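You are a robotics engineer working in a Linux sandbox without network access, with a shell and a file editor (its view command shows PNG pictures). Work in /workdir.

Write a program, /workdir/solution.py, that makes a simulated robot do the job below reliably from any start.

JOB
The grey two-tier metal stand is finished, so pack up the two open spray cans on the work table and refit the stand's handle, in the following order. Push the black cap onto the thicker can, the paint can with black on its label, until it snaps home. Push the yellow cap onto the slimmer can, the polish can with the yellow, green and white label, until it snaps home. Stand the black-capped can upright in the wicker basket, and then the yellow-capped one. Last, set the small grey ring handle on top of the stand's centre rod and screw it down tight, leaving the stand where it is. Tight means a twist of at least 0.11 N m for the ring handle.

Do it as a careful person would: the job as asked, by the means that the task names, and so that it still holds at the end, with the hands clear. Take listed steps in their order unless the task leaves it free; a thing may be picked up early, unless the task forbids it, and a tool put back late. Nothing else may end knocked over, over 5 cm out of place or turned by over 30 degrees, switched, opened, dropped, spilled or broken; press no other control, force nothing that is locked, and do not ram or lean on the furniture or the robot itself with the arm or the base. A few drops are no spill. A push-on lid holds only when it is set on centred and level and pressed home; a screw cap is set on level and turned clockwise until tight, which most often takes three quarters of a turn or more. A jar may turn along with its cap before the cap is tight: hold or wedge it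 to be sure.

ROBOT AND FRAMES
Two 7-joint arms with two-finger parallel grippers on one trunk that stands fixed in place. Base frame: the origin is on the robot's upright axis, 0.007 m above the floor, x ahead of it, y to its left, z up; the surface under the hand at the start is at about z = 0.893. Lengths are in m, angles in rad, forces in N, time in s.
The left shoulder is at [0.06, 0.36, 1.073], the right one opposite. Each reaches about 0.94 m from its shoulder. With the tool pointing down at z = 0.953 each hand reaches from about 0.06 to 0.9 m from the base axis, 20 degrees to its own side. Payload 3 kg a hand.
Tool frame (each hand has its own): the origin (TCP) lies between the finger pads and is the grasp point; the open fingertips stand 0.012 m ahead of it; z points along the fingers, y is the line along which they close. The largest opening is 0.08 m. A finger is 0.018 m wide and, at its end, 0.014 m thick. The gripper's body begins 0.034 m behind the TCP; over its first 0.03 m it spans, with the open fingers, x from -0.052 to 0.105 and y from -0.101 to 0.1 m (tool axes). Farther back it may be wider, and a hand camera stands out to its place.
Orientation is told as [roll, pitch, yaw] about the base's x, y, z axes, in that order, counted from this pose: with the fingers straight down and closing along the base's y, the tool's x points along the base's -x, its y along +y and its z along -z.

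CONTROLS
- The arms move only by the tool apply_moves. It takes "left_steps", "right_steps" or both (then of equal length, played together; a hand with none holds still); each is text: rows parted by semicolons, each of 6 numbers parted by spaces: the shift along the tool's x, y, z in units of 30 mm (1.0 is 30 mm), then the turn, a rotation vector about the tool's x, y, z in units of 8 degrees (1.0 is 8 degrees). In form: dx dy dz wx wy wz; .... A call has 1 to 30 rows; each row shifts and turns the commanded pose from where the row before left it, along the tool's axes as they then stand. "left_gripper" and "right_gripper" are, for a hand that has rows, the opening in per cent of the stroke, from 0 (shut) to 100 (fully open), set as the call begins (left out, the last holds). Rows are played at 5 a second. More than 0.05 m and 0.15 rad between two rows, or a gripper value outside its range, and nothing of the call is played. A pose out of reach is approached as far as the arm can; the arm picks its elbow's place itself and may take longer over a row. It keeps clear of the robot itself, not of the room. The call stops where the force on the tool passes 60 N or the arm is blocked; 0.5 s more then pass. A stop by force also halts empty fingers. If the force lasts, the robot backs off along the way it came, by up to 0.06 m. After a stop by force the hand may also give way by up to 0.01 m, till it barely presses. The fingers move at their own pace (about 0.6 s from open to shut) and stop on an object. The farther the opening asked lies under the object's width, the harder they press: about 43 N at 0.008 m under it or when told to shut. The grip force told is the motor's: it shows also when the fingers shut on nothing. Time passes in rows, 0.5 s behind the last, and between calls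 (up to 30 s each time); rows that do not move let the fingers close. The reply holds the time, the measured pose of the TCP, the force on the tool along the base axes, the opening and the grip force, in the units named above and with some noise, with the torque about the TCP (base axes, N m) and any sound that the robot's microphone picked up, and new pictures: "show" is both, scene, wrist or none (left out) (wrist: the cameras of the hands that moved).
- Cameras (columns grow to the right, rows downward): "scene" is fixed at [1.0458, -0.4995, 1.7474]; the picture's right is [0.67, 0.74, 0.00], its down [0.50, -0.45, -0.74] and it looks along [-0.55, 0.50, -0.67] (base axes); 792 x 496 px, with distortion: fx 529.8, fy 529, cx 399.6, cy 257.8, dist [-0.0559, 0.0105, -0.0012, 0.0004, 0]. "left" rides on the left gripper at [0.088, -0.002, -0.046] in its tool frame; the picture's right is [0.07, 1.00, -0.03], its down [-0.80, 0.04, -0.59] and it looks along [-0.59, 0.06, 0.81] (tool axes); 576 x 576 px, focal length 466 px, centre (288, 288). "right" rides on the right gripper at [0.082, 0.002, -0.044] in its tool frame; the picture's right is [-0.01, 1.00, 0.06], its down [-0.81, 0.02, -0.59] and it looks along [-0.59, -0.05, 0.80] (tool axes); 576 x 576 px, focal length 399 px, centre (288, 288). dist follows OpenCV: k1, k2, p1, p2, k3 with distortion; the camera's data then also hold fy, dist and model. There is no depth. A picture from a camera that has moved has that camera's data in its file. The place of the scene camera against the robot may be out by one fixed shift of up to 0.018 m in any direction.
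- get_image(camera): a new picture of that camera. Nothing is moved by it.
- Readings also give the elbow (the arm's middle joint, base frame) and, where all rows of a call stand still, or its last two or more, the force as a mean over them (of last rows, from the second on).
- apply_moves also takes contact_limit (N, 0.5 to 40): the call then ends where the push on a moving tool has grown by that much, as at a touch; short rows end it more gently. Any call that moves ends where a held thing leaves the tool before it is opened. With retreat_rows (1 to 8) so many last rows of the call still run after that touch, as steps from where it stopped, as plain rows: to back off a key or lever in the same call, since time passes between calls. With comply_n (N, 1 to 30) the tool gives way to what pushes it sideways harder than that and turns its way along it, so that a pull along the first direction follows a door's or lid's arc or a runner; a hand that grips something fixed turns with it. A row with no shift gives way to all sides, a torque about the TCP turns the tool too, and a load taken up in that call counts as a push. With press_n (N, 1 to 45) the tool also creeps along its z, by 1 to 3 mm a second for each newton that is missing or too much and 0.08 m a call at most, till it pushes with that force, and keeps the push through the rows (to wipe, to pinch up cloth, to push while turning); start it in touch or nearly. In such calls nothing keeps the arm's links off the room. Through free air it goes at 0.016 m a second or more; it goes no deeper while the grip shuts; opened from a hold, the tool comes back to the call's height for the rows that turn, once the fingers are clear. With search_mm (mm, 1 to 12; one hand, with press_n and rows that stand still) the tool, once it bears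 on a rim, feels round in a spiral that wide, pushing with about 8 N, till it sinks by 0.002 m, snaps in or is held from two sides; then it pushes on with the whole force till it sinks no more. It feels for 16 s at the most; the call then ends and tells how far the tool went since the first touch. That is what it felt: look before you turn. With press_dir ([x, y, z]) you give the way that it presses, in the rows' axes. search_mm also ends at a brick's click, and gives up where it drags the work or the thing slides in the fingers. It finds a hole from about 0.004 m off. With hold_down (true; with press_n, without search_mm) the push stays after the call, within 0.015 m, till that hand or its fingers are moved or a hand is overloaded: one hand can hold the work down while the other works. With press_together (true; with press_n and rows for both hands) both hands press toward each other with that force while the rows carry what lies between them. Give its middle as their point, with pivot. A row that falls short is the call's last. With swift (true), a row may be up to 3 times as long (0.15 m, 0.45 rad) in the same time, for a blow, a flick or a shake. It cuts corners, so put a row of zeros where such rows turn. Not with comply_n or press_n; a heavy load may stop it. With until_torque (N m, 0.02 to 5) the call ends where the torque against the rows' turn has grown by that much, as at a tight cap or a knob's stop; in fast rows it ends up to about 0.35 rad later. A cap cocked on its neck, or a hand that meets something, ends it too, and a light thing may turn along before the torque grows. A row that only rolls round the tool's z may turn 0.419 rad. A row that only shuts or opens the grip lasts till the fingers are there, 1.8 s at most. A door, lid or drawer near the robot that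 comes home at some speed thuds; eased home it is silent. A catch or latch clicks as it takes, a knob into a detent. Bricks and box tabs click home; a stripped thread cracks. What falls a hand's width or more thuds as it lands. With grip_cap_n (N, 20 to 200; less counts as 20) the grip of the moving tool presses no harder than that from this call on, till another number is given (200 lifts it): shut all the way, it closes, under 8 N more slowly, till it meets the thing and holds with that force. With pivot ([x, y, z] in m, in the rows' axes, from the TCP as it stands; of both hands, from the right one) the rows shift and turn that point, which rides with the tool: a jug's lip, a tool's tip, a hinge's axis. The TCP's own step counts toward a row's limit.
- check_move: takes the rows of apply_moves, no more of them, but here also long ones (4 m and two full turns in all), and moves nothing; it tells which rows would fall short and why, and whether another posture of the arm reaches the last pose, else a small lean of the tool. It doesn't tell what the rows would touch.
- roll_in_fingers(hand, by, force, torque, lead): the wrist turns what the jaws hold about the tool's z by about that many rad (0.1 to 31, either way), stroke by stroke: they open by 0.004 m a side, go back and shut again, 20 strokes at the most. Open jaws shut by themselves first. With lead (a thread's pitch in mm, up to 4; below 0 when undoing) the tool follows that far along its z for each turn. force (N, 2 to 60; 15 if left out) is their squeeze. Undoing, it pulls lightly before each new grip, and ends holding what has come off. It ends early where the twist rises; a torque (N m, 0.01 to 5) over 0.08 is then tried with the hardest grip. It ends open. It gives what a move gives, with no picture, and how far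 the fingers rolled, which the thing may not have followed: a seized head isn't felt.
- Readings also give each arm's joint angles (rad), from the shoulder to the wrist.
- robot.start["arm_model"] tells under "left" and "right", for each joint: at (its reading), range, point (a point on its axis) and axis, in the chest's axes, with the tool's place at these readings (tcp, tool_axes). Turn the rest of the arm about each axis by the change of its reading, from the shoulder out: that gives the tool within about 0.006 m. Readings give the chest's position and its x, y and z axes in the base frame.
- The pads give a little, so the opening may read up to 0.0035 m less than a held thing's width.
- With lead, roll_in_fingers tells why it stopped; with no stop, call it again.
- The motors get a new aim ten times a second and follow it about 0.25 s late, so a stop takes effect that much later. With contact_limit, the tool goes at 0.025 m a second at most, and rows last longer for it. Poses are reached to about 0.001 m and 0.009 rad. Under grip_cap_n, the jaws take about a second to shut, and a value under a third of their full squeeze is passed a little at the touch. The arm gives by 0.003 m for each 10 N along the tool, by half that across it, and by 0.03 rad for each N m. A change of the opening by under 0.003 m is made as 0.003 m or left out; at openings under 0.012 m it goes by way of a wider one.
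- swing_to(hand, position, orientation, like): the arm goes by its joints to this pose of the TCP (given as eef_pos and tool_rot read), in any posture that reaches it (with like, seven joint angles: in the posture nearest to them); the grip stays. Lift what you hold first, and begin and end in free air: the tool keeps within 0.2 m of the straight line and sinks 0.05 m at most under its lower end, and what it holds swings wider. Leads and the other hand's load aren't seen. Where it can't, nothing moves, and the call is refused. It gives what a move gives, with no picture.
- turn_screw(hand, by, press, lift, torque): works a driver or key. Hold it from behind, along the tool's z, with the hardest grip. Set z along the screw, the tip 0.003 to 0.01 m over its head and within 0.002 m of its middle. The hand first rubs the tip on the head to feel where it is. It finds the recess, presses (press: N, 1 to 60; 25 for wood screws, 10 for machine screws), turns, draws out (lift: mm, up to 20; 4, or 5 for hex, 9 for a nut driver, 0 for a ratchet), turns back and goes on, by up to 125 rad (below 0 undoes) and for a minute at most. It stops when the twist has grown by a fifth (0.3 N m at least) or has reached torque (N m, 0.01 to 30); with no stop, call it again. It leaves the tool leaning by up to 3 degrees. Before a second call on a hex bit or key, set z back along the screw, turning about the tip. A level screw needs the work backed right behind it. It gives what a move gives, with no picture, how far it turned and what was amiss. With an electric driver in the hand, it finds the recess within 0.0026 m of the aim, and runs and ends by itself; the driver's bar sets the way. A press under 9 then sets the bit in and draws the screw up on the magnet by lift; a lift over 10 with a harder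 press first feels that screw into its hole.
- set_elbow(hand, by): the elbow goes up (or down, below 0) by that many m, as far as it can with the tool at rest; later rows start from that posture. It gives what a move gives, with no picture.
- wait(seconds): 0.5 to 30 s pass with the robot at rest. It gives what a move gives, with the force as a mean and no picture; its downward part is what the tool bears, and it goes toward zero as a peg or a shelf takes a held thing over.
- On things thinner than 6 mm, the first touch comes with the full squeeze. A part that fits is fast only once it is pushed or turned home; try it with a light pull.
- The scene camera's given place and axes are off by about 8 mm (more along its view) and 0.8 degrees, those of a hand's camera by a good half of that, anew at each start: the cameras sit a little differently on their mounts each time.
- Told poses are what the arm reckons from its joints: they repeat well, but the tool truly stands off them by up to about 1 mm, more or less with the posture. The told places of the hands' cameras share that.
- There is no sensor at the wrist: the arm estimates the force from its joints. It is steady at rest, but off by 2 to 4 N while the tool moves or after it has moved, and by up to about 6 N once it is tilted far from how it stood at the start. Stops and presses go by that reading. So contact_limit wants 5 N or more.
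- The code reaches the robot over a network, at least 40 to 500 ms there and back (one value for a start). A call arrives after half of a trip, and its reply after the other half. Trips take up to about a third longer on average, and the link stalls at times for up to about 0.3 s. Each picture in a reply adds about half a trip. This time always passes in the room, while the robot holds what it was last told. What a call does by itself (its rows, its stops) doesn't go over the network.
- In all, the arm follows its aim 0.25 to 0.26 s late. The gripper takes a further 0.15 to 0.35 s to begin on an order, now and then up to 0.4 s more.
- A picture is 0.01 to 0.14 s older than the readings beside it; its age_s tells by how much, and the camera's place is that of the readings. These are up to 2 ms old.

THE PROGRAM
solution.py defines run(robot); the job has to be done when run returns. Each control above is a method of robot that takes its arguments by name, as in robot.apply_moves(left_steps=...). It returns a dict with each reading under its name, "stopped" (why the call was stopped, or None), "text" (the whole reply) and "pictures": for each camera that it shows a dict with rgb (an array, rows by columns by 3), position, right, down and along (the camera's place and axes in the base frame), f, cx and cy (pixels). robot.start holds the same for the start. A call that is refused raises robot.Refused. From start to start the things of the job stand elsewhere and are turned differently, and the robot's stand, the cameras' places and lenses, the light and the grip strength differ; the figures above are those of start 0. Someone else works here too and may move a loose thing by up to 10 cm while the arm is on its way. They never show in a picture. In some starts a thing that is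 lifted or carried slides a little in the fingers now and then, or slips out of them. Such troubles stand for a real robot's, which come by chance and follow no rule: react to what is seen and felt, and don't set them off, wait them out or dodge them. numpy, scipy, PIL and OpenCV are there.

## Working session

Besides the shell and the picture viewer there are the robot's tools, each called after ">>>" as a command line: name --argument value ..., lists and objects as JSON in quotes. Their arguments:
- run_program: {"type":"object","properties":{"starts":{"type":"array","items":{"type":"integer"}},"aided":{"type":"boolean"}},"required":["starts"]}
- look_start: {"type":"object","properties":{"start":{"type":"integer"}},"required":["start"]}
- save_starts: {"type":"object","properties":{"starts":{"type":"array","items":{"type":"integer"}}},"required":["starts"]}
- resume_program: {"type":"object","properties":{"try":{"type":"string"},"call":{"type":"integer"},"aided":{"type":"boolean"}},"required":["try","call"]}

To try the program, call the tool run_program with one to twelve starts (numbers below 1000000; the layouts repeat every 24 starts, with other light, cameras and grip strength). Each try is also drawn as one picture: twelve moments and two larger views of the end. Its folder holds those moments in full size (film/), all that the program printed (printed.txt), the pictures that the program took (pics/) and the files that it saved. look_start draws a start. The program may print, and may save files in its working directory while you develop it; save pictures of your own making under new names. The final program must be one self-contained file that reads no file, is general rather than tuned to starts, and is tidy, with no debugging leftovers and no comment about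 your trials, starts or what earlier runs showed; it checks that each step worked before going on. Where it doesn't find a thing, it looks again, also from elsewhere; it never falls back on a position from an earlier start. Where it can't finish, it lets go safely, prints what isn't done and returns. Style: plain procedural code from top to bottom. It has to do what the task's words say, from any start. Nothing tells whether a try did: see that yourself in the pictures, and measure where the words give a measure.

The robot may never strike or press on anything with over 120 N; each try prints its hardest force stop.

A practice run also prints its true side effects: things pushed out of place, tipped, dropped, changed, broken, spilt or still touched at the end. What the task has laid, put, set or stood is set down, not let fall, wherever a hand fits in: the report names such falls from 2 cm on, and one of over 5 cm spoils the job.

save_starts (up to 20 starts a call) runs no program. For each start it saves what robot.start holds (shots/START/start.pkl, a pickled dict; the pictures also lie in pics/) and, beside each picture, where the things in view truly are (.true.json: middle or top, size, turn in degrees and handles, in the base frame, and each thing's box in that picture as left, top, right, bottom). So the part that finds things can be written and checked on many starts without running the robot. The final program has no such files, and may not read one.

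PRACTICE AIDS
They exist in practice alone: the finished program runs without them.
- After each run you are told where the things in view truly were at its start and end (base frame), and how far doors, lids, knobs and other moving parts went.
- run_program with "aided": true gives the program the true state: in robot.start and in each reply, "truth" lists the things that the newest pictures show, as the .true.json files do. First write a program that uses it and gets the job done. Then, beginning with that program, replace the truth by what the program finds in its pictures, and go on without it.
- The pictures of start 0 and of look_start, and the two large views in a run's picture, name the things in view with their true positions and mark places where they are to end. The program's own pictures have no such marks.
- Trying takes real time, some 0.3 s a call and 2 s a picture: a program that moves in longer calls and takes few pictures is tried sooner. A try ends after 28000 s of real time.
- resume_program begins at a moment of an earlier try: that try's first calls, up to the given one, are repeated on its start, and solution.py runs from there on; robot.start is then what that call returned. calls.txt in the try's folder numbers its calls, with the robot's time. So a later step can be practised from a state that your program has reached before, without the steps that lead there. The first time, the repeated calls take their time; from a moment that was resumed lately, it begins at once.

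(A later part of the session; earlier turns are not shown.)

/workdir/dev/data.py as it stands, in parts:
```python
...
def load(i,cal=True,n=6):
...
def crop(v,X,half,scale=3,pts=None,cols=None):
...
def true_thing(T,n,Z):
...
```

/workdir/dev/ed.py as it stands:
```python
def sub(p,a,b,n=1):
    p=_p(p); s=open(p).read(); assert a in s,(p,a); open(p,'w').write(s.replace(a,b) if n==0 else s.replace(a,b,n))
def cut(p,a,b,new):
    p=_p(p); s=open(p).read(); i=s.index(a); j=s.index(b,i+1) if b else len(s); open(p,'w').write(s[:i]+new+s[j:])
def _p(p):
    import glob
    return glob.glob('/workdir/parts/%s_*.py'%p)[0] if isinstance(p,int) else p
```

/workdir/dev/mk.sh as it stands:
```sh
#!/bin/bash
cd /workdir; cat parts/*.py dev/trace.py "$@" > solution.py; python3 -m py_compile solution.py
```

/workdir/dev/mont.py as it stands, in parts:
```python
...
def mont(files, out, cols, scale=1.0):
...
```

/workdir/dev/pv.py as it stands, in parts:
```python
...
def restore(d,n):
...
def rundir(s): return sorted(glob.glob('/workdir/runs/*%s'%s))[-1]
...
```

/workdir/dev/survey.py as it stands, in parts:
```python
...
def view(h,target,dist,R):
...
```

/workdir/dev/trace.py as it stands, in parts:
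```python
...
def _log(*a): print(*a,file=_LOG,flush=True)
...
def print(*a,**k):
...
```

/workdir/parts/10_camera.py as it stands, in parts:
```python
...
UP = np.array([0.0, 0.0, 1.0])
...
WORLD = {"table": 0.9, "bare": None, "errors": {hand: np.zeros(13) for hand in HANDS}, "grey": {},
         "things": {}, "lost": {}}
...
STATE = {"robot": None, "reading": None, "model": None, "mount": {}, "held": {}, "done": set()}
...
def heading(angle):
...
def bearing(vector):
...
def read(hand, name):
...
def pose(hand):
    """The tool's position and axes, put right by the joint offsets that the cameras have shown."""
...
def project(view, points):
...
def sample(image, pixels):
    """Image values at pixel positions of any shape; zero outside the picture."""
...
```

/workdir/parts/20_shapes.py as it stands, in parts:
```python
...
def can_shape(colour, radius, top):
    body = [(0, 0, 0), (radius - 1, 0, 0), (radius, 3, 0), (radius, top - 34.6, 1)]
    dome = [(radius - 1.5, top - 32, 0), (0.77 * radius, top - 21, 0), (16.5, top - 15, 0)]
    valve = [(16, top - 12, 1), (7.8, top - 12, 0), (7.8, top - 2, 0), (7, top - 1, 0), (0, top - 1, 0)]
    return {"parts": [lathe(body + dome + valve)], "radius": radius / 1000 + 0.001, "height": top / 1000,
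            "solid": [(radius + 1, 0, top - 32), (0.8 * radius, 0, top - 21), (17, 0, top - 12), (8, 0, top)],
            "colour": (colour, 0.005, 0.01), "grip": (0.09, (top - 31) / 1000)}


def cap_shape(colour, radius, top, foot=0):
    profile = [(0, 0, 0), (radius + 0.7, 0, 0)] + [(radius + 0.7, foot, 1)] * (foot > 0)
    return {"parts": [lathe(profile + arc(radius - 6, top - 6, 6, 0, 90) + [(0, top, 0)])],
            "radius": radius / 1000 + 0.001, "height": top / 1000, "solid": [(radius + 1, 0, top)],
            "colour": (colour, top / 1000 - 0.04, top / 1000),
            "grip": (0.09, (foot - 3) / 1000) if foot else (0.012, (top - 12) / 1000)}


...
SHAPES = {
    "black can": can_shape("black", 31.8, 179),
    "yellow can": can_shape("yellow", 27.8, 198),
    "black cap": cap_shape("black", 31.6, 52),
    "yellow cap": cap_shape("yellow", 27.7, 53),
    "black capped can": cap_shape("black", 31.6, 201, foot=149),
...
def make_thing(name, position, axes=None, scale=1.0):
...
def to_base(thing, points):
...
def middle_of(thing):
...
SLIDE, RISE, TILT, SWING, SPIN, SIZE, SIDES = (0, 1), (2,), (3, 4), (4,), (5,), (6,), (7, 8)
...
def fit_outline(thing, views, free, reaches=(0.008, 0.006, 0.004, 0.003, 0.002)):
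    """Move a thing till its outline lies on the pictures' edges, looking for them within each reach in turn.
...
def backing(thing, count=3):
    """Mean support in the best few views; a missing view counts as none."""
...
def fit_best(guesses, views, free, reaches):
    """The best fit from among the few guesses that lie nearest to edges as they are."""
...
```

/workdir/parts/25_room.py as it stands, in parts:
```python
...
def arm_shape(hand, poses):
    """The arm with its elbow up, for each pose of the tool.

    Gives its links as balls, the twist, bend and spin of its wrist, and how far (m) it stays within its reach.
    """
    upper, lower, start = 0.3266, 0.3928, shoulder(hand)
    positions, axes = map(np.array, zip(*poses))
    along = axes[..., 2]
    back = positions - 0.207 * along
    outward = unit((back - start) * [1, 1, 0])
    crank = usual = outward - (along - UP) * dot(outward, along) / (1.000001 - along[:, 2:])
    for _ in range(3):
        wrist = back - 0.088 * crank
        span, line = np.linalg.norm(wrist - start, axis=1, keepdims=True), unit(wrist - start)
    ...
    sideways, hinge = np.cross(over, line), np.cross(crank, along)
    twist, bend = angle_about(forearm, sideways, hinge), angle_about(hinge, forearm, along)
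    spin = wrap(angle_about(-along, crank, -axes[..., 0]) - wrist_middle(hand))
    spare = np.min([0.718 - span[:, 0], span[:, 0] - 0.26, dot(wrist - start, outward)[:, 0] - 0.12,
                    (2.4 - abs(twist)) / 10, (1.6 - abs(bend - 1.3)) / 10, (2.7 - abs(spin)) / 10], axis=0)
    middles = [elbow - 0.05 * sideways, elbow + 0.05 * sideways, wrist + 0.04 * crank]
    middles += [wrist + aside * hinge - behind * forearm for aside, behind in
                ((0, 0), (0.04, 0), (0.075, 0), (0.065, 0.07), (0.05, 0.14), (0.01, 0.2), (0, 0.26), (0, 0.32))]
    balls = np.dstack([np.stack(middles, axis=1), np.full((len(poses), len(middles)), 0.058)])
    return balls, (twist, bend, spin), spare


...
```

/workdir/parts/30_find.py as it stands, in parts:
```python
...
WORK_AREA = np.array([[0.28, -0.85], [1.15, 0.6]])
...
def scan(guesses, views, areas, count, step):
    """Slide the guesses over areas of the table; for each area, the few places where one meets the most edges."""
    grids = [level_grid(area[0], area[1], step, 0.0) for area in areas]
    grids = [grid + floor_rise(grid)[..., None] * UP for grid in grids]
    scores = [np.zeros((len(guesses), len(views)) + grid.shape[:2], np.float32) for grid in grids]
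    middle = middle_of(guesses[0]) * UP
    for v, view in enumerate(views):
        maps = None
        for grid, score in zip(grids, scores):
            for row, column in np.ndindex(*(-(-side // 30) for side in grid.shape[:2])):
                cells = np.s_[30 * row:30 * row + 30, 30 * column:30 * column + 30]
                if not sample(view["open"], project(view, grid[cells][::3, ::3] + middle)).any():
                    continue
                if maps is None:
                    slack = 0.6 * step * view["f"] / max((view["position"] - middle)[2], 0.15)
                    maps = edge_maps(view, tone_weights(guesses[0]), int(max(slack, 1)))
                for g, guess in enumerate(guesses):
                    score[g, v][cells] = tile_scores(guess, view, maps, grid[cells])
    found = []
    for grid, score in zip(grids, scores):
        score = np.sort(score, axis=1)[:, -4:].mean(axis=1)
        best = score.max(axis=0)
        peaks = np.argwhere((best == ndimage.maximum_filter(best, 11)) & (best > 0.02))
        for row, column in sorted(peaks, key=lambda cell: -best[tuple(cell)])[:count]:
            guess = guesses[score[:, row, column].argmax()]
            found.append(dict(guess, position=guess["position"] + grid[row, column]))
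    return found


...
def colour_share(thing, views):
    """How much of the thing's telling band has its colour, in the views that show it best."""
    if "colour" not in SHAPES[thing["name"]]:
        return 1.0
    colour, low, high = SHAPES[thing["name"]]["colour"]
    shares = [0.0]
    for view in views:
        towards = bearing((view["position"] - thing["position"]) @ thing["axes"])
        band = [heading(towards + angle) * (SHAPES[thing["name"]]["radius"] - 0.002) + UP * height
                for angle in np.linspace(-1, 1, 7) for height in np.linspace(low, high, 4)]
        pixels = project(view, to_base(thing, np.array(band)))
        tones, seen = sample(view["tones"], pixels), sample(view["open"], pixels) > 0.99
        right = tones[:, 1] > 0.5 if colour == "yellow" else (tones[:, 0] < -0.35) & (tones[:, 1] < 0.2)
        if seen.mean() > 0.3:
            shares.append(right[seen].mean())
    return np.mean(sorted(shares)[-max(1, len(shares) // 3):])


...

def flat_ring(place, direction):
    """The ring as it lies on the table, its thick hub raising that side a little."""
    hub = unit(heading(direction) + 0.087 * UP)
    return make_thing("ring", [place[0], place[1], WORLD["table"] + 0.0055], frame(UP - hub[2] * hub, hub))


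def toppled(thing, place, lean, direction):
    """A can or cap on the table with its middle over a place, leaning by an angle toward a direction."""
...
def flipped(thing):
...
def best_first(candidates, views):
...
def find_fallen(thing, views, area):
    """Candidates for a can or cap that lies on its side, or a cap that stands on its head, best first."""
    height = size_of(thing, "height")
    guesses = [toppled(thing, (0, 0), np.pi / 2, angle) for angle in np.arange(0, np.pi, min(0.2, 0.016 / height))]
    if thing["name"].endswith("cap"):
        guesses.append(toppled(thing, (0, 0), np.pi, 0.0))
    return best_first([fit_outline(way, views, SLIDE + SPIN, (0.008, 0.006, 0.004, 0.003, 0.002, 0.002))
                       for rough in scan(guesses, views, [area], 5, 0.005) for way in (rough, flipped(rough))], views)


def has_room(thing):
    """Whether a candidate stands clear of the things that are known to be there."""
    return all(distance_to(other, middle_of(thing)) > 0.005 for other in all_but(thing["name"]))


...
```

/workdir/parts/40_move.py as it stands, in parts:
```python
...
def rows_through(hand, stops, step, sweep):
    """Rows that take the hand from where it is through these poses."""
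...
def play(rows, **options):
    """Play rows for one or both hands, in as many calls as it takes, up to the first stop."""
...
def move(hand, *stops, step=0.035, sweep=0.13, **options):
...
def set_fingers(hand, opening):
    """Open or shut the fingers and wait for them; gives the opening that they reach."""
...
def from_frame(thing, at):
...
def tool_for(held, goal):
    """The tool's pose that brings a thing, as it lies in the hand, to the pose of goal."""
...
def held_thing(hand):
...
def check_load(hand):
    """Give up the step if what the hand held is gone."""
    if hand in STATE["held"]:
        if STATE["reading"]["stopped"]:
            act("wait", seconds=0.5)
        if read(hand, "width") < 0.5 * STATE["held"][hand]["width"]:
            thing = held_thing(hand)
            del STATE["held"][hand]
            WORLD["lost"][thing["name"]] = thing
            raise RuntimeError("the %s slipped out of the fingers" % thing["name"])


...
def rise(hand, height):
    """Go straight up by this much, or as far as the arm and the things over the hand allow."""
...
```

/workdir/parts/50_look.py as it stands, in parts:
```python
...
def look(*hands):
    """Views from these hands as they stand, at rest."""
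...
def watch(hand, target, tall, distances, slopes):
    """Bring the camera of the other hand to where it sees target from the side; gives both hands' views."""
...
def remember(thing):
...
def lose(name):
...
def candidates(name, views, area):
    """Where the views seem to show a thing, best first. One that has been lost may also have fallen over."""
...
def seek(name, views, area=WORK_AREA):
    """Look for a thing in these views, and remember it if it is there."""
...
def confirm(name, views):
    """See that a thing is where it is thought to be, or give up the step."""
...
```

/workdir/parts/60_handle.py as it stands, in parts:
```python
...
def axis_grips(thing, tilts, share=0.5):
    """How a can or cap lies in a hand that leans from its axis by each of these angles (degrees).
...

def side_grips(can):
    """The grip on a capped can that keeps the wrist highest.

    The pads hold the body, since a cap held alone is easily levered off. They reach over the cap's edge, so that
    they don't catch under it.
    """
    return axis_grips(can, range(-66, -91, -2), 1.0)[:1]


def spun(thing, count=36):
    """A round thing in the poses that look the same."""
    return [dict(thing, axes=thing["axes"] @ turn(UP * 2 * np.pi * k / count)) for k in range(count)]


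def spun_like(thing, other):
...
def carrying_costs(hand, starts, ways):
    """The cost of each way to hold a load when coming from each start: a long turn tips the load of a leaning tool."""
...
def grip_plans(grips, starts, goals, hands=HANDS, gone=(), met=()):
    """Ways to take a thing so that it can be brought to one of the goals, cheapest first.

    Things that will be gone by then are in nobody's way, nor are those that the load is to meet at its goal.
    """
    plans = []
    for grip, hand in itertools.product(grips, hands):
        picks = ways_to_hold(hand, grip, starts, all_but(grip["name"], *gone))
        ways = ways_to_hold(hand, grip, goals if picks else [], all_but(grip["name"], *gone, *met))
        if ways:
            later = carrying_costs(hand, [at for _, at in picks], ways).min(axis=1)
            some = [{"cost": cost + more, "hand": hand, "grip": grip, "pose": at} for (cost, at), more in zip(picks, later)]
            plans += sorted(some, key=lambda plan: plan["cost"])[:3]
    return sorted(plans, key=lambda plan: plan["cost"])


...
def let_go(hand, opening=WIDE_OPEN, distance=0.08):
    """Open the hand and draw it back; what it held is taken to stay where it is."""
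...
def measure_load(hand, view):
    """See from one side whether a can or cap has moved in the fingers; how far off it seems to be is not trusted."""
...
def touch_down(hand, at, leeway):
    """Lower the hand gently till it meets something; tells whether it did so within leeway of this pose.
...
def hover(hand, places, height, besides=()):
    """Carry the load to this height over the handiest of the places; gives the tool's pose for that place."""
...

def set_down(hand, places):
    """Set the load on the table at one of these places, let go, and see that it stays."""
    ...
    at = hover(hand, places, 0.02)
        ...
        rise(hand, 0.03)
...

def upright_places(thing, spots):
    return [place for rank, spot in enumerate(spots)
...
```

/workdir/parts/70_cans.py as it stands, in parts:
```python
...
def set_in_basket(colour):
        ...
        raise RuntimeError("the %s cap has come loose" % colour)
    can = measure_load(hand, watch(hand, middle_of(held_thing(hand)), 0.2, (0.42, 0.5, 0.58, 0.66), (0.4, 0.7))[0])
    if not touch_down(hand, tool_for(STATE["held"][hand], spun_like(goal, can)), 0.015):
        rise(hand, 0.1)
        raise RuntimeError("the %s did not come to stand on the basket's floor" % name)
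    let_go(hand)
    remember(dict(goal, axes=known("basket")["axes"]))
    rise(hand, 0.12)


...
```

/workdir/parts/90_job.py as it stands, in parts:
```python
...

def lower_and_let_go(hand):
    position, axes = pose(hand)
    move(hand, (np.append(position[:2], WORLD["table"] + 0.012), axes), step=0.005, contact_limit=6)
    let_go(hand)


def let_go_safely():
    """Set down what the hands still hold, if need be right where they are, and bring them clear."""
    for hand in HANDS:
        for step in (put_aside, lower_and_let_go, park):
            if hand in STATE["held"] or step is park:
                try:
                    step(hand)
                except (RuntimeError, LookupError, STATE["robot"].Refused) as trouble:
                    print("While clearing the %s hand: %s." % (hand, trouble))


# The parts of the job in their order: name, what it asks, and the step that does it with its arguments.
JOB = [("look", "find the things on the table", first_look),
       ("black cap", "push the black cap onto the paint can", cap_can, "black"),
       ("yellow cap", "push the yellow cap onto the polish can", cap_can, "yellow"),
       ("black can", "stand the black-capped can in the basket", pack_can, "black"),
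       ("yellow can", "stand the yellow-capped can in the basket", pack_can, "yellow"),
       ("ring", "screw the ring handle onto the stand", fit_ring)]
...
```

View /workdir/tmp/a.png

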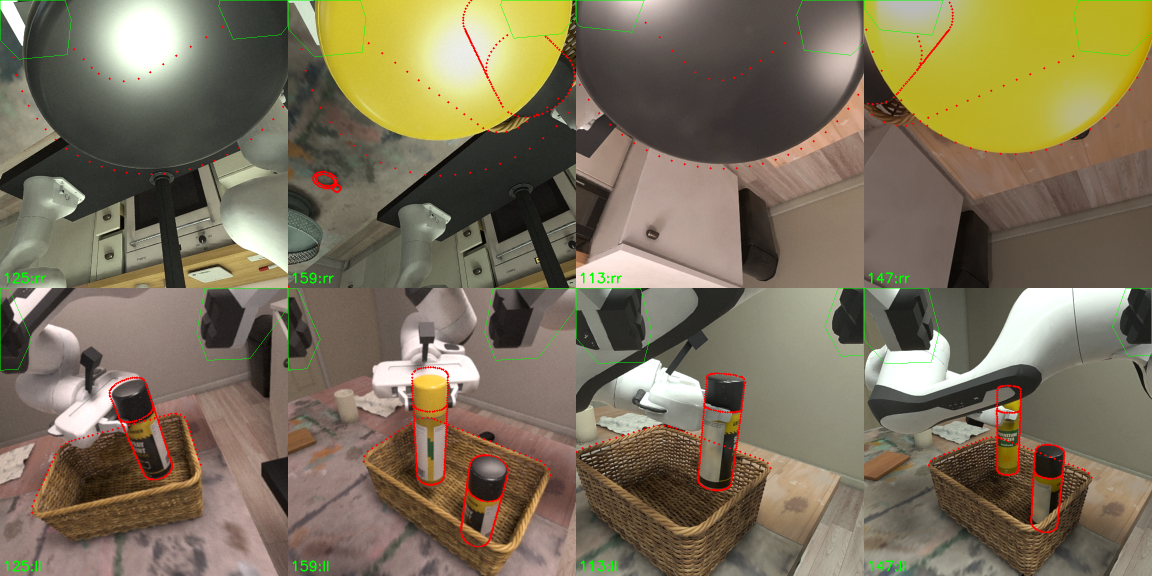

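```bash
cd /workdir/dev && cat > e_.py <<'E'
from ed import *
sub(20,'(0.09, (top - 31) / 1000)','(0.07, (top - 38) / 1000)')
sub(20,'(0.09, (foot - 3) / 1000)','(0.09, (foot - 12) / 1000)')
sub(25,'''    balls = np.dstack([np.stack(middles, axis=1), np.full((len(poses), len(middles)), 0.058)])
    return balls, (twist, bend, spin), spare''','''    radii = np.outer(0.058 + 0.12 * np.maximum(0.75 - bend, 0), np.ones(len(middles)))
    return np.dstack([np.stack(middles, axis=1), radii]), (twist, bend, spin), spare''')
sub(25,'''    Gives its links as balls, the twist, bend and spin of its wrist, and how far (m) it stays within its reach.
''','''    Gives its links as balls, the twist, bend and spin of its wrist, and how far (m) it stays within its reach.
    The balls are larger where the wrist is nearly straight, since its place is less sure there.
''')
cut(30,'''        tones, seen = sample(view["tones"], pixels)''','def flat_ring','''        (bright, warm, green, _), seen = sample(view["tones"], pixels).T, sample(view["open"], pixels) > 0.99
        right = (warm > 0.5) & (green > 0.2) if colour == "yellow" else (bright < -0.35) & (warm < -0.5 * bright)
        if seen.mean() > 0.3:
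            shares.append(right[seen].mean())
    return np.mean(sorted(shares)[-((len(shares) + 2) // 3):])


def merit(thing, views):
    """How surely a fitted thing is what it is taken for, from 0 to 1."""
    edges, likely_size = backing(thing, min(3, (len(views) + 1) // 2)), np.all(np.abs(thing["scale"] - 1) < 0.16)
    return edges * min(1.0, 0.2 + 1.2 * colour_share(thing, views)) * likely_size


''')
sub(30,'(warm < -0.5 * bright)','(warm < np.minimum(-0.57 * bright, 0.4))')
cut(30,'''    return best_first([fit_outline(way, views, SLIDE + SPIN, (0.008''','def has_room','''    found = []
    for rough in scan(guesses, views, [area], 5, 0.005):
        rough = fit_outline(rough, views, SLIDE + SPIN, (0.008, 0.006, 0.004))
        shifts = np.outer(sorted(np.arange(-0.25, 0.25, 0.005 / height), key=abs), height * rough["axes"][:, 2] * [1, 1, 0])
        found += [fit_best([dict(way, position=way["position"] + shift) for shift in shifts], views, SLIDE + SPIN,
                           (0.005, 0.003, 0.002, 0.002)) for way in (rough, flipped(rough))]
    return best_first(found, views)


''')
cut(60,'def side_grips','def spun(','''def side_grips(can):
    """The grips on a capped can that keep the wrist highest.

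    The pads hold the body, since a cap is easily levered off, and if it can be well below the cap's edge.
    """
    shape = SHAPES[can["name"]]
    return [dict(grip, cost=cost) for lower, cost in ((0.014, 0.0), (0.0, 0.5))
            for grip in axis_grips(can, range(-66, -91, -2), (shape["grip"][1] - lower) / shape["height"])[:1]]


''')
sub(60,'''            later = carrying_costs(hand, [at for _, at in picks], ways).min(axis=1)''','''            later = carrying_costs(hand, [at for _, at in picks], ways).min(axis=1) + grip.get("cost", 0.0)''')
E
python3 e_.py; for a in "033_start62 yellow_can 154 157 160" "033_start61 black_can 167 170 173" "033_start61 black_can 161 164"  "033_start61 black_cap 122 125 128"; do set -- $a; r=$1; n=${2//_/ }; shift; shift; python3 t_seek.py $r "$n" $@; done; for r in 033_start58 033_start66 033_start62; do echo $r; grep -E "PRINT|look<(look_round|measure_basket)" ../runs/$r/log.txt | sed -E 's/^ *([0-9]+) t.*/\1/; s/PRINT Trying again, since the//' | paste -sd' '; done
```

```text
6.9s
true ([0.958, -0.251, 0.926], 69.0, 90)
0.59 [ 0.925  -0.2398  0.9256] [-0.93  0.36  0.  ] [0.59 0.53 0.59]
0.37 [ 0.9574 -0.2524  0.9256] [ 0.93 -0.36 -0.  ] [0.82 0.65 0.75]
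0.05 [ 0.8551 -0.212   0.9966] [0. 0. 1.] [0.41 0.12 0.09]
0.05 [ 0.8333 -0.3269  0.9256] [0.08 1.   0.  ] [0.25 0.25 0.09]
6.9s
true ([0.409, -0.129, 0.931], -51.0, 90)
0.80 [ 0.4095 -0.1291  0.9306] [-0.79 -0.62 -0.  ] [0.73 0.87 0.69]
0.34 [ 0.6851 -0.1406  0.9306] [-0.5   0.87  0.  ] [0.28 0.23 0.39]
0.21 [ 0.4221 -0.1194  0.9306] [0.78 0.62 0.  ] [0.32 0.56 0.54]
0.19 [ 0.718  -0.2012  0.9919] [0. 0. 1.] [0.17 0.27 0.14]
4.8s
true ([0.409, -0.129, 0.931], -51.0, 90)
0.22 [0.7749 0.1786 0.9919] [0. 0. 1.] [0.41 0.07]
0.18 [ 0.6962 -0.1356  0.9306] [-0.22  0.97  0.  ] [0.18 0.12]
0.17 [ 0.7207 -0.195   0.9914] [0.07 0.08 0.99] [0.12 0.17]
0.15 [0.6323 0.1664 0.9306] [-0.76  0.65  0.  ] [0.28 0.13]
2.9s
true None
0.71 [ 0.8684 -0.2786  0.9232] [-0. -0.  1.] [0.54 0.74 0.68]
0.71 [ 0.8684 -0.2788  0.9232] [0. 0. 1.] [0.62 0.76 0.65]
0.64 [ 0.8647 -0.279   0.9232] [ 0.  0. -1.] [0.43 0.84 0.45]
0.12 [ 0.7478 -0.1421  0.9303] [-0.04  1.    0.  ] [0.32 0.21 0.17]
033_start58
110 113 116 119 144 147 150 153  yellow capped can slipped out of the fingers. 170 173 177 203 206 209 212 243 246 249 252
033_start66
 black cap slipped out of the fingers. 25 29 32 102 105 109 112  black capped can slipped out of the fingers. 125 128 131 152 155 159 162  black capped can slipped out of the fingers. 176 179 182 185 188 192 195  black capped can slipped out of the fingers. 210 213 216 219 222 226 229 254 257 261 264  black capped can does not stand in the basket. PRINT Trying again, since no hand can get at the black capped can. PRINT Trying again, since no hand can get at the black capped can. PRINT Trying again, since no hand can get at the black capped can. PRINT Trying again, since no hand can get at the black capped can. PRINT Not done: stand the black-capped can in the basket. PRINT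 Not done: stand the yellow-capped can in the basket. PRINT Not done: screw the ring handle onto the stand.
033_start62
94 97 101 104 130 133 137 140  yellow capped can slipped out of the fingers. 154 157 160  yellow cap has come off its can.  yellow can found nothing to rest on.  yellow can is not where it should be. 191 194 197 200 203 206 209 212 215  yellow can is not where it should be. 238 241 244 247 250 253 256 259 262 265 268 271 276 279 282 285 288 291 294 297 PRINT Giving up, since the yellow can was not found. PRINT Not done: push the yellow cap onto the polish can. PRINT Not done: stand the yellow-capped can in the basket. PRINT Not done: screw the ring handle onto the stand.
```

```bash
cd /workdir/dev && cat > t_x.py <<'E'
from pv import *
ims=[]
d=rundir('033_start62')
for n in (154,157,160):
    v=restore(d,n)['right']; ims.append(crop(v,[0.958,-0.251,0.926],70,2.5))
d=rundir('033_start61')
for n in (122,125,128):
    v=restore(d,n)['right']; ims.append(crop(v,[0.8647,-0.279,0.923],35,5))
mont(ims,'/workdir/tmp/a.png',3,1)
E
python3 t_x.py
```

```text
(no output)
```

View /workdir/tmp/a.png

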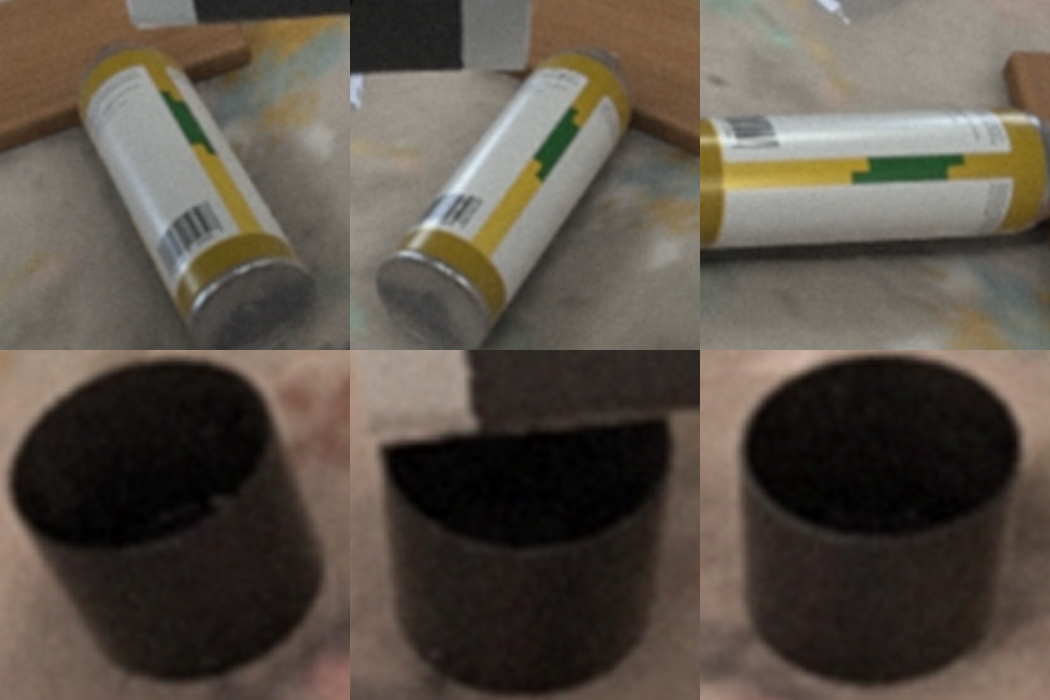

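```bash
cd /workdir/dev && cat > t_x.py <<'E'
from pv import *
def prof(th,V,hs):
    for v in V:
        towards = bearing((v["position"] - th["position"]) @ th["axes"]); s=''
        for h in hs:
            band=[heading(towards+a)*(SHAPES[th['name']]['radius']-0.001)+UP*h/1000 for a in np.linspace(-1,1,7)]
            px=project(v,to_base(th,np.array(band))); t=np.median(sample(v['tones'],px),axis=0)
            s+=' %d:%.1f/%.1f/%.2f'%(h,*t[:3]) if sample(v['open'],px).min()>0.9 else ' -'
        print(s)
d=rundir('033_start62'); V=[restore(d,n)['right'] for n in (154,157,160)]
th=toppled(make_thing('yellow can',[0,0,0],scale=list(WORLD['lost'].values())[0]['scale']),[0.9574,-0.2524],np.pi/2,bearing([0.93,-0.36]))
prof(th,V,(3,5,7,9,11,13,15,17,19))
for i in (0,5):
    V,T,_=load(i)
    for n in('yellow can','black can'):
        print(i,n); prof(true_thing(T,n,WORLD['table']),V[3:9:2],(3,5,7,9,11,13,15,17,19))
E
python3 t_x.py
```

```text
 3:-0.2/0.1/0.01 5:-0.3/0.2/0.06 7:-0.3/0.5/0.12 9:-0.4/0.7/0.19 11:-0.4/0.7/0.22 13:-0.4/0.8/0.24 15:-0.4/0.8/0.24 17:-0.4/0.8/0.24 19:-0.4/0.6/0.21
 3:-0.1/0.0/0.01 5:-0.2/0.2/0.05 7:-0.4/0.5/0.13 9:-0.4/0.7/0.20 11:-0.4/0.8/0.24 13:-0.4/0.8/0.25 15:-0.4/0.8/0.24 17:-0.4/0.7/0.21 19:-0.3/0.5/0.17
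 3:-0.0/0.0/0.01 5:-0.2/0.2/0.06 7:-0.3/0.6/0.16 9:-0.3/0.6/0.18 11:-0.3/0.7/0.24 13:-0.3/0.7/0.25 15:-0.3/0.7/0.24 17:-0.3/0.7/0.24 19:-0.3/0.6/0.21
0 yellow can
 3:-0.2/0.3/0.11 5:-0.2/0.4/0.14 7:-0.3/0.4/0.17 9:-0.3/0.5/0.20 11:-0.4/0.5/0.23 13:-0.4/0.6/0.26 15:-0.3/0.6/0.27 17:-0.2/0.6/0.28 19:-0.1/0.7/0.30
 3:-0.2/0.1/0.10 5:-0.3/0.2/0.14 7:-0.4/0.4/0.19 9:-0.5/0.5/0.24 11:-0.5/0.6/0.28 13:-0.5/0.6/0.30 15:-0.5/0.6/0.31 17:-0.4/0.7/0.32 19:-0.3/0.7/0.32
 - - - - - - - - -
0 black can
 3:-0.4/-0.0/0.00 5:-0.6/-0.0/0.00 7:-0.8/0.0/0.00 9:-0.9/0.0/0.00 11:-0.9/0.0/0.01 13:-0.9/0.0/0.00 15:-0.6/-0.0/0.01 17:-0.3/-0.0/0.01 19:-0.0/-0.0/0.01
 3:-0.4/0.0/0.00 5:-0.5/0.0/0.00 7:-0.7/0.0/-0.00 9:-0.9/0.0/-0.00 11:-1.0/0.0/0.00 13:-0.9/0.0/0.01 15:-0.8/0.0/0.01 17:-0.4/0.0/0.01 19:-0.1/-0.0/0.01
 3:-0.5/0.0/0.00 5:-0.5/0.0/0.00 7:-0.6/0.0/-0.00 9:-0.7/0.0/-0.00 11:-0.8/0.0/-0.00 13:-0.8/-0.0/-0.00 15:-0.6/-0.0/0.00 17:-0.4/-0.0/0.00 19:-0.2/-0.0/0.01
5 yellow can
 3:-0.3/0.2/0.10 5:-0.3/0.4/0.18 7:-0.4/0.6/0.27 9:-0.5/0.8/0.34 11:-0.5/0.9/0.39 13:-0.5/1.0/0.39 15:-0.5/0.9/0.35 17:-0.4/0.7/0.27 19:-0.2/0.5/0.20
 3:-0.3/0.3/0.11 5:-0.4/0.5/0.17 7:-0.5/0.7/0.24 9:-0.5/0.8/0.31 11:-0.5/0.9/0.34 13:-0.5/0.9/0.34 15:-0.5/0.8/0.31 17:-0.4/0.6/0.24 19:-0.2/0.4/0.17
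 3:-0.4/0.3/0.12 5:-0.5/0.5/0.19 7:-0.5/0.7/0.24 9:-0.6/0.8/0.27 11:-0.6/0.8/0.28 13:-0.5/0.8/0.27 15:-0.4/0.7/0.24 17:-0.3/0.5/0.19 19:-0.1/0.3/0.14
5 black can
 3:-0.5/0.0/0.03 5:-0.7/0.0/0.03 7:-0.8/0.0/0.03 9:-0.9/0.1/0.02 11:-0.9/0.1/0.02 13:-0.9/0.1/0.03 15:-0.6/0.1/0.03 17:-0.3/0.0/0.04 19:-0.1/0.0/0.04
 3:-0.4/0.0/0.02 5:-0.7/0.0/0.01 7:-0.9/0.0/0.01 9:-1.0/0.0/0.01 11:-0.9/0.0/0.01 13:-0.8/0.0/0.02 15:-0.4/0.0/0.03 17:-0.1/0.0/0.04 19:0.1/-0.0/0.04
 3:-0.6/0.0/0.02 5:-0.9/0.0/0.03 7:-0.9/0.0/0.03 9:-1.0/0.0/0.03 11:-0.9/0.0/0.03 13:-0.7/0.0/0.03 15:-0.3/0.0/0.04 17:-0.0/-0.0/0.04 19:0.1/-0.0/0.04
```

```bash
cd /workdir/dev && cat > e_.py <<'E'
from ed import *
sub(20,'"colour": (colour, 0.005, 0.01)','"colour": (colour, 0.008, 0.014)')
sub(30,'["radius"] - 0.002) + UP * height','["radius"] - 0.001) + UP * height')
sub(30,'(warm > 0.5) & (green > 0.2)','(warm > 0.45) & (green > 0.17)')
sub(40,'''            WORLD["lost"][thing["name"]] = thing
            raise''','''            WORLD["lost"][thing["name"]] = thing
            set_fingers(hand, thing["opening"])
            raise''')
cut(60,'def set_down','def upright_places','''def lower_and_let_go(hand):
    position, axes = pose(hand)
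    move(hand, (np.append(position[:2], WORLD["table"] + 0.012), axes), step=0.005, contact_limit=6)
    let_go(hand)


def set_down(hand, places):
    """Set the load on the table at one of these places, let go, and see that it stays."""
    name, opening = STATE["held"][hand]["name"], STATE["held"][hand]["opening"]
    at = hover(hand, places, 0.02)
    goal = from_frame(STATE["held"][hand], at)
    if not touch_down(hand, at, 0.015):
        rise(hand, 0.005)
        lower_and_let_go(hand)
        lose(name)
        raise RuntimeError("the %s did not come to rest where it should" % name)
    let_go(hand, opening)
    remember(goal)
    confirm(name, look(hand))


''')
cut(90,'def lower_and_let_go','def let_go_safely','')
sub(90,'< 8:','< 12:')
cut(70,'''    can = measure_load(hand, watch(hand, middle''','''    let_go(hand)
    remember(dict(goal''','''    can = measure_load(hand, watch(hand, middle_of(held_thing(hand)), 0.2, (0.42, 0.5, 0.58, 0.66), (0.4, 0.7))[0])
    touched = touch_down(hand, tool_for(STATE["held"][hand], spun_like(goal, can)), 0.015)
    if touched and held_thing(hand)["position"][2] > goal["position"][2] + 0.015:
        measure_load(hand, look("left")[0])
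    if not touched or held_thing(hand)["position"][2] > goal["position"][2] + 0.015:
        rise(hand, 0.1)
        raise RuntimeError("the %s did not come to stand on the basket's floor" % name)
''')
E
python3 e_.py; cat > t_find2.py <<'E'
from data import *
import data
for i in eval(sys.argv[1]):
    V,T,out=load(i); STATE['reading']=out[5]; s='%2d'%i
    for name in ("basket", "stand", "tin", "yellow can", "black can", "yellow cap", "black cap"):
        if name in('basket','stand','tin'): seek(name,V); continue
        C=candidates(name,V,WORK_AREA); remember(C[0])
        e=np.linalg.norm(C[0]['position'][:2]-T[name]['centre'][:2])*1e3
        o=[c['merit'] for c in C if np.linalg.norm(c['position'][:2]-T[name]['centre'][:2])>0.01]
        s+=' | %.2f/%.2f e%.1f'%(C[0]['merit'],max(o+[0]),e)
    print(s,flush=True)
E
(python3 t_find2.py "range(12)" > ../tmp/o1.txt &  python3 t_find2.py "range(36,48)" > ../tmp/o2.txt; wait); cat ../tmp/o1.txt ../tmp/o2.txt;  for a in "033_start62 yellow_can 154 157 160" "033_start61 black_can 167 170 173" "033_start66 black_capped_can 254 257 261 264"; do set -- $a; r=$1; n=${2//_/ }; shift; shift; python3 t_seek.py $r "$n" $@ | head -4; done
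```

```text
 0 | 0.79/0.12 e1.5 | 0.71/0.34 e1.2 | 0.95/0.11 e0.9 | 0.90/0.00 e0.8
 1 | 0.84/0.18 e0.4 | 0.78/0.50 e1.2 | 0.96/0.08 e0.9 | 0.93/0.00 e0.9
 2 | 0.81/0.26 e1.0 | 0.80/0.16 e0.3 | 0.91/0.11 e0.8 | 0.94/0.11 e1.2
 3 | 0.85/0.14 e1.2 | 0.79/0.42 e0.4 | 0.99/0.15 e0.2 | 0.95/0.00 e0.3
 4 | 0.72/0.32 e0.6 | 0.73/0.32 e0.2 | 0.87/0.24 e0.2 | 0.90/0.07 e0.1
 5 | 0.81/0.53 e0.7 | 0.75/0.11 e1.3 | 0.94/0.18 e1.0 | 0.93/0.00 e1.0
 6 | 0.78/0.30 e0.8 | 0.76/0.09 e0.3 | 0.91/0.11 e0.9 | 0.90/0.00 e0.9
 7 | 0.76/0.45 e0.3 | 0.77/0.39 e1.2 | 0.97/0.12 e0.9 | 0.81/0.14 e1.1
 8 | 0.79/0.18 e1.9 | 0.84/0.13 e1.2 | 0.92/0.18 e1.5 | 0.93/0.00 e1.1
 9 | 0.79/0.27 e0.6 | 0.82/0.09 e0.3 | 0.98/0.11 e1.2 | 0.88/0.13 e0.3
10 | 0.73/0.42 e1.3 | 0.71/0.10 e1.4 | 0.81/0.10 e0.3 | 0.93/0.00 e0.7
11 | 0.73/0.25 e0.7 | 0.71/0.14 e0.9 | 1.00/0.17 e0.3 | 0.88/0.00 e0.3
36 | 0.88/0.35 e0.2 | 0.83/0.40 e1.6 | 1.00/0.17 e0.7 | 0.92/0.10 e0.8
37 | 0.79/0.14 e0.5 | 0.78/0.32 e1.1 | 0.97/0.11 e0.7 | 0.89/0.13 e1.0
38 | 0.82/0.13 e0.3 | 0.80/0.35 e0.7 | 0.97/0.13 e0.8 | 0.94/0.00 e0.5
39 | 0.74/0.33 e2.2 | 0.80/0.33 e1.4 | 0.97/0.17 e2.1 | 0.91/0.00 e2.2
40 | 0.75/0.17 e1.0 | 0.74/0.36 e0.3 | 0.90/0.24 e0.4 | 0.96/0.09 e0.6
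41 | 0.74/0.16 e0.4 | 0.75/0.17 e1.1 | 0.91/0.38 e0.7 | 0.87/0.12 e0.4
42 | 0.80/0.37 e0.4 | 0.78/0.60 e0.3 | 0.95/0.15 e0.1 | 0.89/0.07 e0.2
43 | 0.86/0.11 e0.3 | 0.79/0.50 e1.1 | 0.94/0.10 e0.6 | 0.91/0.09 e1.2
44 | 0.84/0.17 e1.1 | 0.76/0.16 e1.1 | 0.95/0.13 e0.9 | 0.90/0.13 e0.2
45 | 0.82/0.09 e0.5 | 0.77/0.38 e0.9 | 0.95/0.16 e0.8 | 0.93/0.10 e0.5
46 | 0.83/0.23 e0.6 | 0.72/0.17 e0.2 | 0.93/0.17 e0.8 | 0.92/0.10 e1.1
47 | 0.77/0.47 e0.5 | 0.79/0.30 e0.0 | 0.96/0.09 e0.7 | 0.91/0.10 e0.8
6.9s
true ([0.958, -0.251, 0.926], 69.0, 90)
0.78 [ 0.9574 -0.2524  0.9256] [ 0.93 -0.36 -0.  ] [0.82 0.65 0.75]
0.55 [ 0.925  -0.2398  0.9256] [-0.93  0.36  0.  ] [0.59 0.53 0.59]
6.9s
true ([0.409, -0.129, 0.931], -51.0, 90)
0.80 [ 0.4095 -0.1291  0.9306] [-0.79 -0.62 -0.  ] [0.73 0.87 0.69]
0.34 [ 0.6851 -0.1406  0.9306] [-0.5   0.87  0.  ] [0.28 0.23 0.39]
8.0s
true ([0.555, -0.472, 0.996], -166.0, 6)
0.66 [ 0.5547 -0.4718  0.9963] [-0.01  0.11  0.99] [0.74 0.64 0.69 0.66]
0.34 [ 0.5183 -0.5748  0.9502] [-0.08  1.    0.  ] [0.49 0.4  0.5  0.4 ]
```

```bash
cd /workdir/dev && cat > inject.py <<'E'


# ================= dev only: let loads fall on purpose, to practise the recovery
_go=go; _DROP={}; _RNG=[None]
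def go(hand,*stops,**o):
    name=STATE['held'].get(hand,{}).get('name'); f=_sys._getframe(1); names=[]
    while f: names.append(f.f_code.co_name); f=f.f_back
    key=name if name!='ring' else 'ring '+hand
    if names[0]=='travel' and _DROP.get(key) and not {'stand_up','put_aside'}&set(names):
        _DROP[key]-=1
        rows=rows_through(hand,stops,o.get('step',0.035),0.13); k=int(_RNG[0].uniform(*_SPAN)*len(rows))
        if k: play({hand:rows[:k]})
        play({hand:rows[k:k+4]},**{hand+'_gripper':min(100,100*(read(hand,'width')+0.012)/0.08)})
        _log('      DROP',name,'%d/%d'%(k,len(rows)))
        set_fingers(hand,0.0); check_load(hand)
    return _go(hand,*stops,**o)
_run2=run
def run(robot):
    _RNG[0]=np.random.default_rng(int(abs(sum(robot.start['left_eef_pos'])+sum(robot.start['pictures']['scene']['position']))*1e5))
    _setup(_RNG[0]); _run2(robot)
E
cat > ../tmp/cfg.py <<'E'
_SPAN=(0.05,0.6)
def _setup(rng):
    _DROP.update({'black capped can':1,'yellow capped can':1,'black cap':1,'yellow cap':1}); del JOB[-1]
E
cd .. && dev/mk.sh dev/inject.py tmp/cfg.py
```

```text
(no output)
```

>>> run_program --starts '[67,68,69,70,71,72,73,74]' --aided true

```text
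start 67: the program ran to its end; ended at 873 s after 410 calls; force stops 0; side effects: spray paint tipped; spray paint was dropped, not set down; polish aerosol/cap was dropped, not set down; spray paint/cap was dropped, not set down; spray can was let fall 25 cm into its place; picture: runs/034_start67/film.png
truly, at the start (base frame, m): spray can middle [0.861, -0.071, 0.991], turned -73.0 degrees; furniture polish can middle [0.641, -0.046, 1.0], turned -175.0 degrees; wicker basket top [0.554, -0.305, 0.909], turned -179.0 degrees; two-tier stand middle [0.473, 0.412, 1.051], turned -87.0 degrees
truly, at the end (base frame, m): spray can middle [0.809, 0.013, 0.934], turned -5.0 degrees; furniture polish can middle [0.642, -0.047, 1.0], turned -176.0 degrees; wicker basket top [0.554, -0.305, 0.909], turned -179.0 degrees; two-tier stand middle [0.473, 0.412, 1.051], turned -87.0 degrees
Trying again, since the black cap slipped out of the fingers.
Trying again, since the yellow cap slipped out of the fingers.
Trying again, since the black capped can slipped out of the fingers.
Trying again, since the fingers did not close on the black capped can as they should.
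Trying again, since the fingers did not close on the black capped can as they should.
Trying again, since the fingers did not close on the black capped can as they should.
Trying again, since the fingers did not close on the black capped can as they should.
Trying again, since the fingers did not close on the black capped can as they should.
Trying again, since the fingers did not close on the black capped can as they should.
Trying again, since the fingers did not close on the black capped can as they should.
Trying again, since the fingers did not close on the black capped can as they should.
Trying again, since the fingers did not close on the black capped can as they should.
Trying again, since the fingers did not close on the black capped can as they should.
Trying again, since the fingers did not close on the black capped can as they should.
Not done: stand the black-capped can in the basket.
Not done: stand the yellow-capped can in the basket.

start 68: the program ran to its end; ended at 368 s after 161 calls; force stops 0; side effects: spray paint tipped; spray paint was dropped, not set down; picture: runs/034_start68/film.png
truly, at the start (base frame, m): spray can middle [0.795, -0.013, 0.983], turned 10.0 degrees; furniture polish can middle [0.642, -0.128, 0.995], turned 53.0 degrees; wicker basket top [0.583, -0.333, 0.899], turned -176.0 degrees; two-tier stand middle [0.588, 0.379, 1.041], turned -3.0 degrees
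truly, at the end (base frame, m): spray can middle [0.906, 0.038, 0.925], turned -62.0 degrees; furniture polish can middle [0.642, -0.127, 0.995], turned 53.0 degrees; wicker basket top [0.583, -0.333, 0.899], turned -176.0 degrees; two-tier stand middle [0.588, 0.379, 1.041], turned -3.0 degrees
Trying again, since the black cap slipped out of the fingers.
Trying again, since the yellow cap slipped out of the fingers.
Trying again, since the black capped can slipped out of the fingers.
Trying again, since no hand can get at the black capped can.
Trying again, since no hand can get at the black capped can.
Trying again, since no hand can get at the black capped can.
Trying again, since no hand can get at the black capped can.
Trying again, since no hand can get at the black capped can.
Trying again, since no hand can get at the black capped can.
Trying again, since no hand can get at the black capped can.
Trying again, since no hand can get at the black capped can.
Trying again, since no hand can get at the black capped can.
Trying again, since no hand can get at the black capped can.
Trying again, since no hand can get at the black capped can.
Not done: stand the black-capped can in the basket.
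Not done: stand the yellow-capped can in the basket.

start 69: the program ran to its end; ended at 472 s after 180 calls; force stops 0; side effects: spray paint/cap was dropped, not set down; polish aerosol/cap was dropped, not set down; spray can was let fall 2 cm into its place; picture: runs/034_start69/film.png
truly, at the start (base frame, m): spray can middle [0.896, -0.17, 0.996], turned 133.0 degrees; furniture polish can middle [0.774, -0.253, 0.998], turned -34.0 degrees; wicker basket top [0.554, -0.427, 0.915], turned 176.0 degrees; two-tier stand middle [0.583, 0.293, 1.057], turned -7.0 degrees; lid middle [0.526, -0.184, 0.933], turned 137.0 degrees; ring handle middle [0.502, 0.106, 0.913], turned 39.0 degrees
truly, at the end (base frame, m): spray can middle [0.781, -0.13, 0.996], turned 102.0 degrees; furniture polish can middle [0.774, -0.253, 0.998], turned -34.0 degrees; wicker basket top [0.554, -0.427, 0.915], turned 176.0 degrees; two-tier stand middle [0.583, 0.293, 1.057], turned -7.0 degrees
Trying again, since the black cap slipped out of the fingers.
Trying again, since the yellow cap slipped out of the fingers.
Trying again, since the black capped can slipped out of the fingers.
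Trying again, since the black cap has come off its can.
Trying again, since the black cap slipped out of the fingers.
Trying again, since no hand can get at the black cap.
Trying again, since no hand can get at the black cap.
Trying again, since no hand can get at the black cap.
Trying again, since no hand can get at the black cap.
Trying again, since no hand can get at the black cap.
Trying again, since no hand can get at the black cap.
Trying again, since no hand can get at the black cap.
Trying again, since no hand can get at the black cap.
Not done: push the black cap onto the paint can.
Not done: stand the black-capped can in the basket.
Not done: stand the yellow-capped can in the basket.

start 70: the program ran to its end; ended at 290 s after 116 calls; force stops 0; side effects: none; picture: runs/034_start70/film.png
truly, at the start (base frame, m): spray can middle [0.7, -0.18, 0.989], turned -88.0 degrees; furniture polish can middle [0.742, -0.078, 1.005], turned 2.0 degrees; wicker basket top [0.559, -0.38, 0.914], turned 176.0 degrees; two-tier stand middle [0.613, 0.339, 1.056], turned 3.0 degrees; lid middle [0.517, -0.144, 0.93], turned 138.0 degrees
truly, at the end (base frame, m): spray can middle [0.444, -0.023, 0.989], turned -76.0 degrees; furniture polish can middle [0.742, -0.078, 1.005], turned 2.0 degrees; wicker basket top [0.559, -0.38, 0.914], turned 176.0 degrees; two-tier stand middle [0.613, 0.339, 1.056], turned 3.0 degrees
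Trying again, since the black cap slipped out of the fingers.
Trying again, since the yellow cap slipped out of the fingers.
Trying again, since no hand can get at the yellow cap.
Trying again, since no hand can get at the yellow cap.
Trying again, since no hand can get at the yellow cap.
Trying again, since no hand can get at the yellow cap.
Trying again, since no hand can get at the yellow cap.
Trying again, since no hand can get at the yellow cap.
Trying again, since no hand can get at the yellow cap.
Trying again, since no hand can get at the yellow cap.
Trying again, since no hand can get at the yellow cap.
Trying again, since no hand can get at the yellow cap.
Trying again, since no hand can get at the yellow cap.
Not done: push the yellow cap onto the polish can.
Not done: stand the black-capped can in the basket.
Not done: stand the yellow-capped can in the basket.

start 71: the program ran to its end; ended at 726 s after 325 calls; force stops 0; side effects: polish aerosol/cap was dropped, not set down; spray paint/cap was dropped, not set down; picture: runs/034_start71/film.png
truly, at the start (base frame, m): spray can middle [0.833, -0.074, 0.997], turned 140.0 degrees; furniture polish can middle [0.624, 0.134, 1.002], turned 23.0 degrees; wicker basket top [0.672, -0.492, 0.93], turned 77.0 degrees; two-tier stand middle [0.563, 0.419, 1.055], turned 97.0 degrees; lid middle [0.514, -0.084, 0.932], turned 124.0 degrees
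truly, at the end (base frame, m): spray can middle [0.727, -0.44, 1.015], turned 136.0 degrees; furniture polish can middle [0.632, -0.509, 1.032], turned -26.0 degrees; wicker basket top [0.672, -0.493, 0.93], turned 77.0 degrees; two-tier stand middle [0.563, 0.419, 1.055], turned 97.0 degrees; lid middle [0.637, -0.501, 1.123], turned 56.0 degrees
Trying again, since the black cap slipped out of the fingers.
Trying again, since the yellow cap slipped out of the fingers.
Trying again, since the black capped can slipped out of the fingers.
Trying again, since the black capped can slipped out of the fingers.
Trying again, since the yellow capped can slipped out of the fingers.

start 72: the program ran to its end; ended at 812 s after 414 calls; force stops 0; side effects: spray paint/cap was dropped, not set down; polish aerosol/cap was dropped, not set down; picture: runs/034_start72/film.png
truly, at the start (base frame, m): spray can middle [0.857, -0.113, 0.984], turned 68.0 degrees; furniture polish can middle [0.667, 0.19, 0.997], turned -24.0 degrees; wicker basket top [0.588, -0.272, 0.9], turned -177.0 degrees; two-tier stand middle [0.562, 0.425, 1.043], turned 105.0 degrees
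truly, at the end (base frame, m): spray can middle [0.652, -0.305, 0.991], turned -22.0 degrees; furniture polish can middle [0.522, -0.243, 1.004], turned -60.0 degrees; wicker basket top [0.588, -0.273, 0.9], turned -177.0 degrees; two-tier stand middle [0.562, 0.425, 1.043], turned 105.0 degrees; lid middle [0.522, -0.243, 1.103], turned -57.0 degrees
Trying again, since the black cap slipped out of the fingers.
Trying again, since the yellow cap slipped out of the fingers.
Trying again, since the yellow cap lies the other way round.
Trying again, since the yellow cap is not where it should be.
Trying again, since the yellow cap lies the other way round.
Trying again, since the black capped can slipped out of the fingers.
Trying again, since the yellow capped can slipped out of the fingers.

start 73: the program ran to its end; ended at 574 s after 277 calls; force stops 0; side effects: none; picture: runs/034_start73/film.png
truly, at the start (base frame, m): spray can middle [0.891, 0.033, 0.994], turned 164.0 degrees; furniture polish can middle [0.772, 0.085, 0.994], turned -106.0 degrees; wicker basket top [0.764, -0.519, 0.93], turned 76.0 degrees; two-tier stand middle [0.496, 0.433, 1.052], turned 179.0 degrees
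truly, at the end (base frame, m): spray can middle [0.804, -0.451, 1.014], turned 158.0 degrees; furniture polish can middle [0.759, -0.548, 1.024], turned -121.0 degrees; two-tier stand middle [0.496, 0.433, 1.052], turned 179.0 degrees
Trying again, since the black cap slipped out of the fingers.
Trying again, since the yellow cap slipped out of the fingers.
Trying again, since the black capped can slipped out of the fingers.
Trying again, since the yellow capped can slipped out of the fingers.

start 74: the program ran to its end; ended at 324 s after 164 calls; force stops 0; side effects: polish aerosol/cap on the floor; picture: runs/034_start74/film.png
truly, at the start (base frame, m): spray can middle [0.905, -0.229, 1.0], turned -53.0 degrees; furniture polish can middle [0.891, -0.093, 1.006], turned 41.0 degrees; wicker basket top [0.649, -0.576, 0.936], turned 55.0 degrees; two-tier stand middle [0.649, 0.356, 1.057], turned 100.0 degrees
truly, at the end (base frame, m): spray can middle [0.678, 0.001, 1.0], turned 18.0 degrees; furniture polish can middle [0.891, -0.093, 1.006], turned 41.0 degrees; wicker basket top [0.649, -0.576, 0.936], turned 55.0 degrees; two-tier stand middle [0.649, 0.356, 1.057], turned 100.0 degrees
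Trying again, since the black cap slipped out of the fingers.
Trying again, since the yellow cap slipped out of the fingers.
Giving up, since the yellow cap was not found.
Not done: push the yellow cap onto the polish can.
Not done: stand the black-capped can in the basket.
Not done: stand the yellow-capped can in the basket.
```

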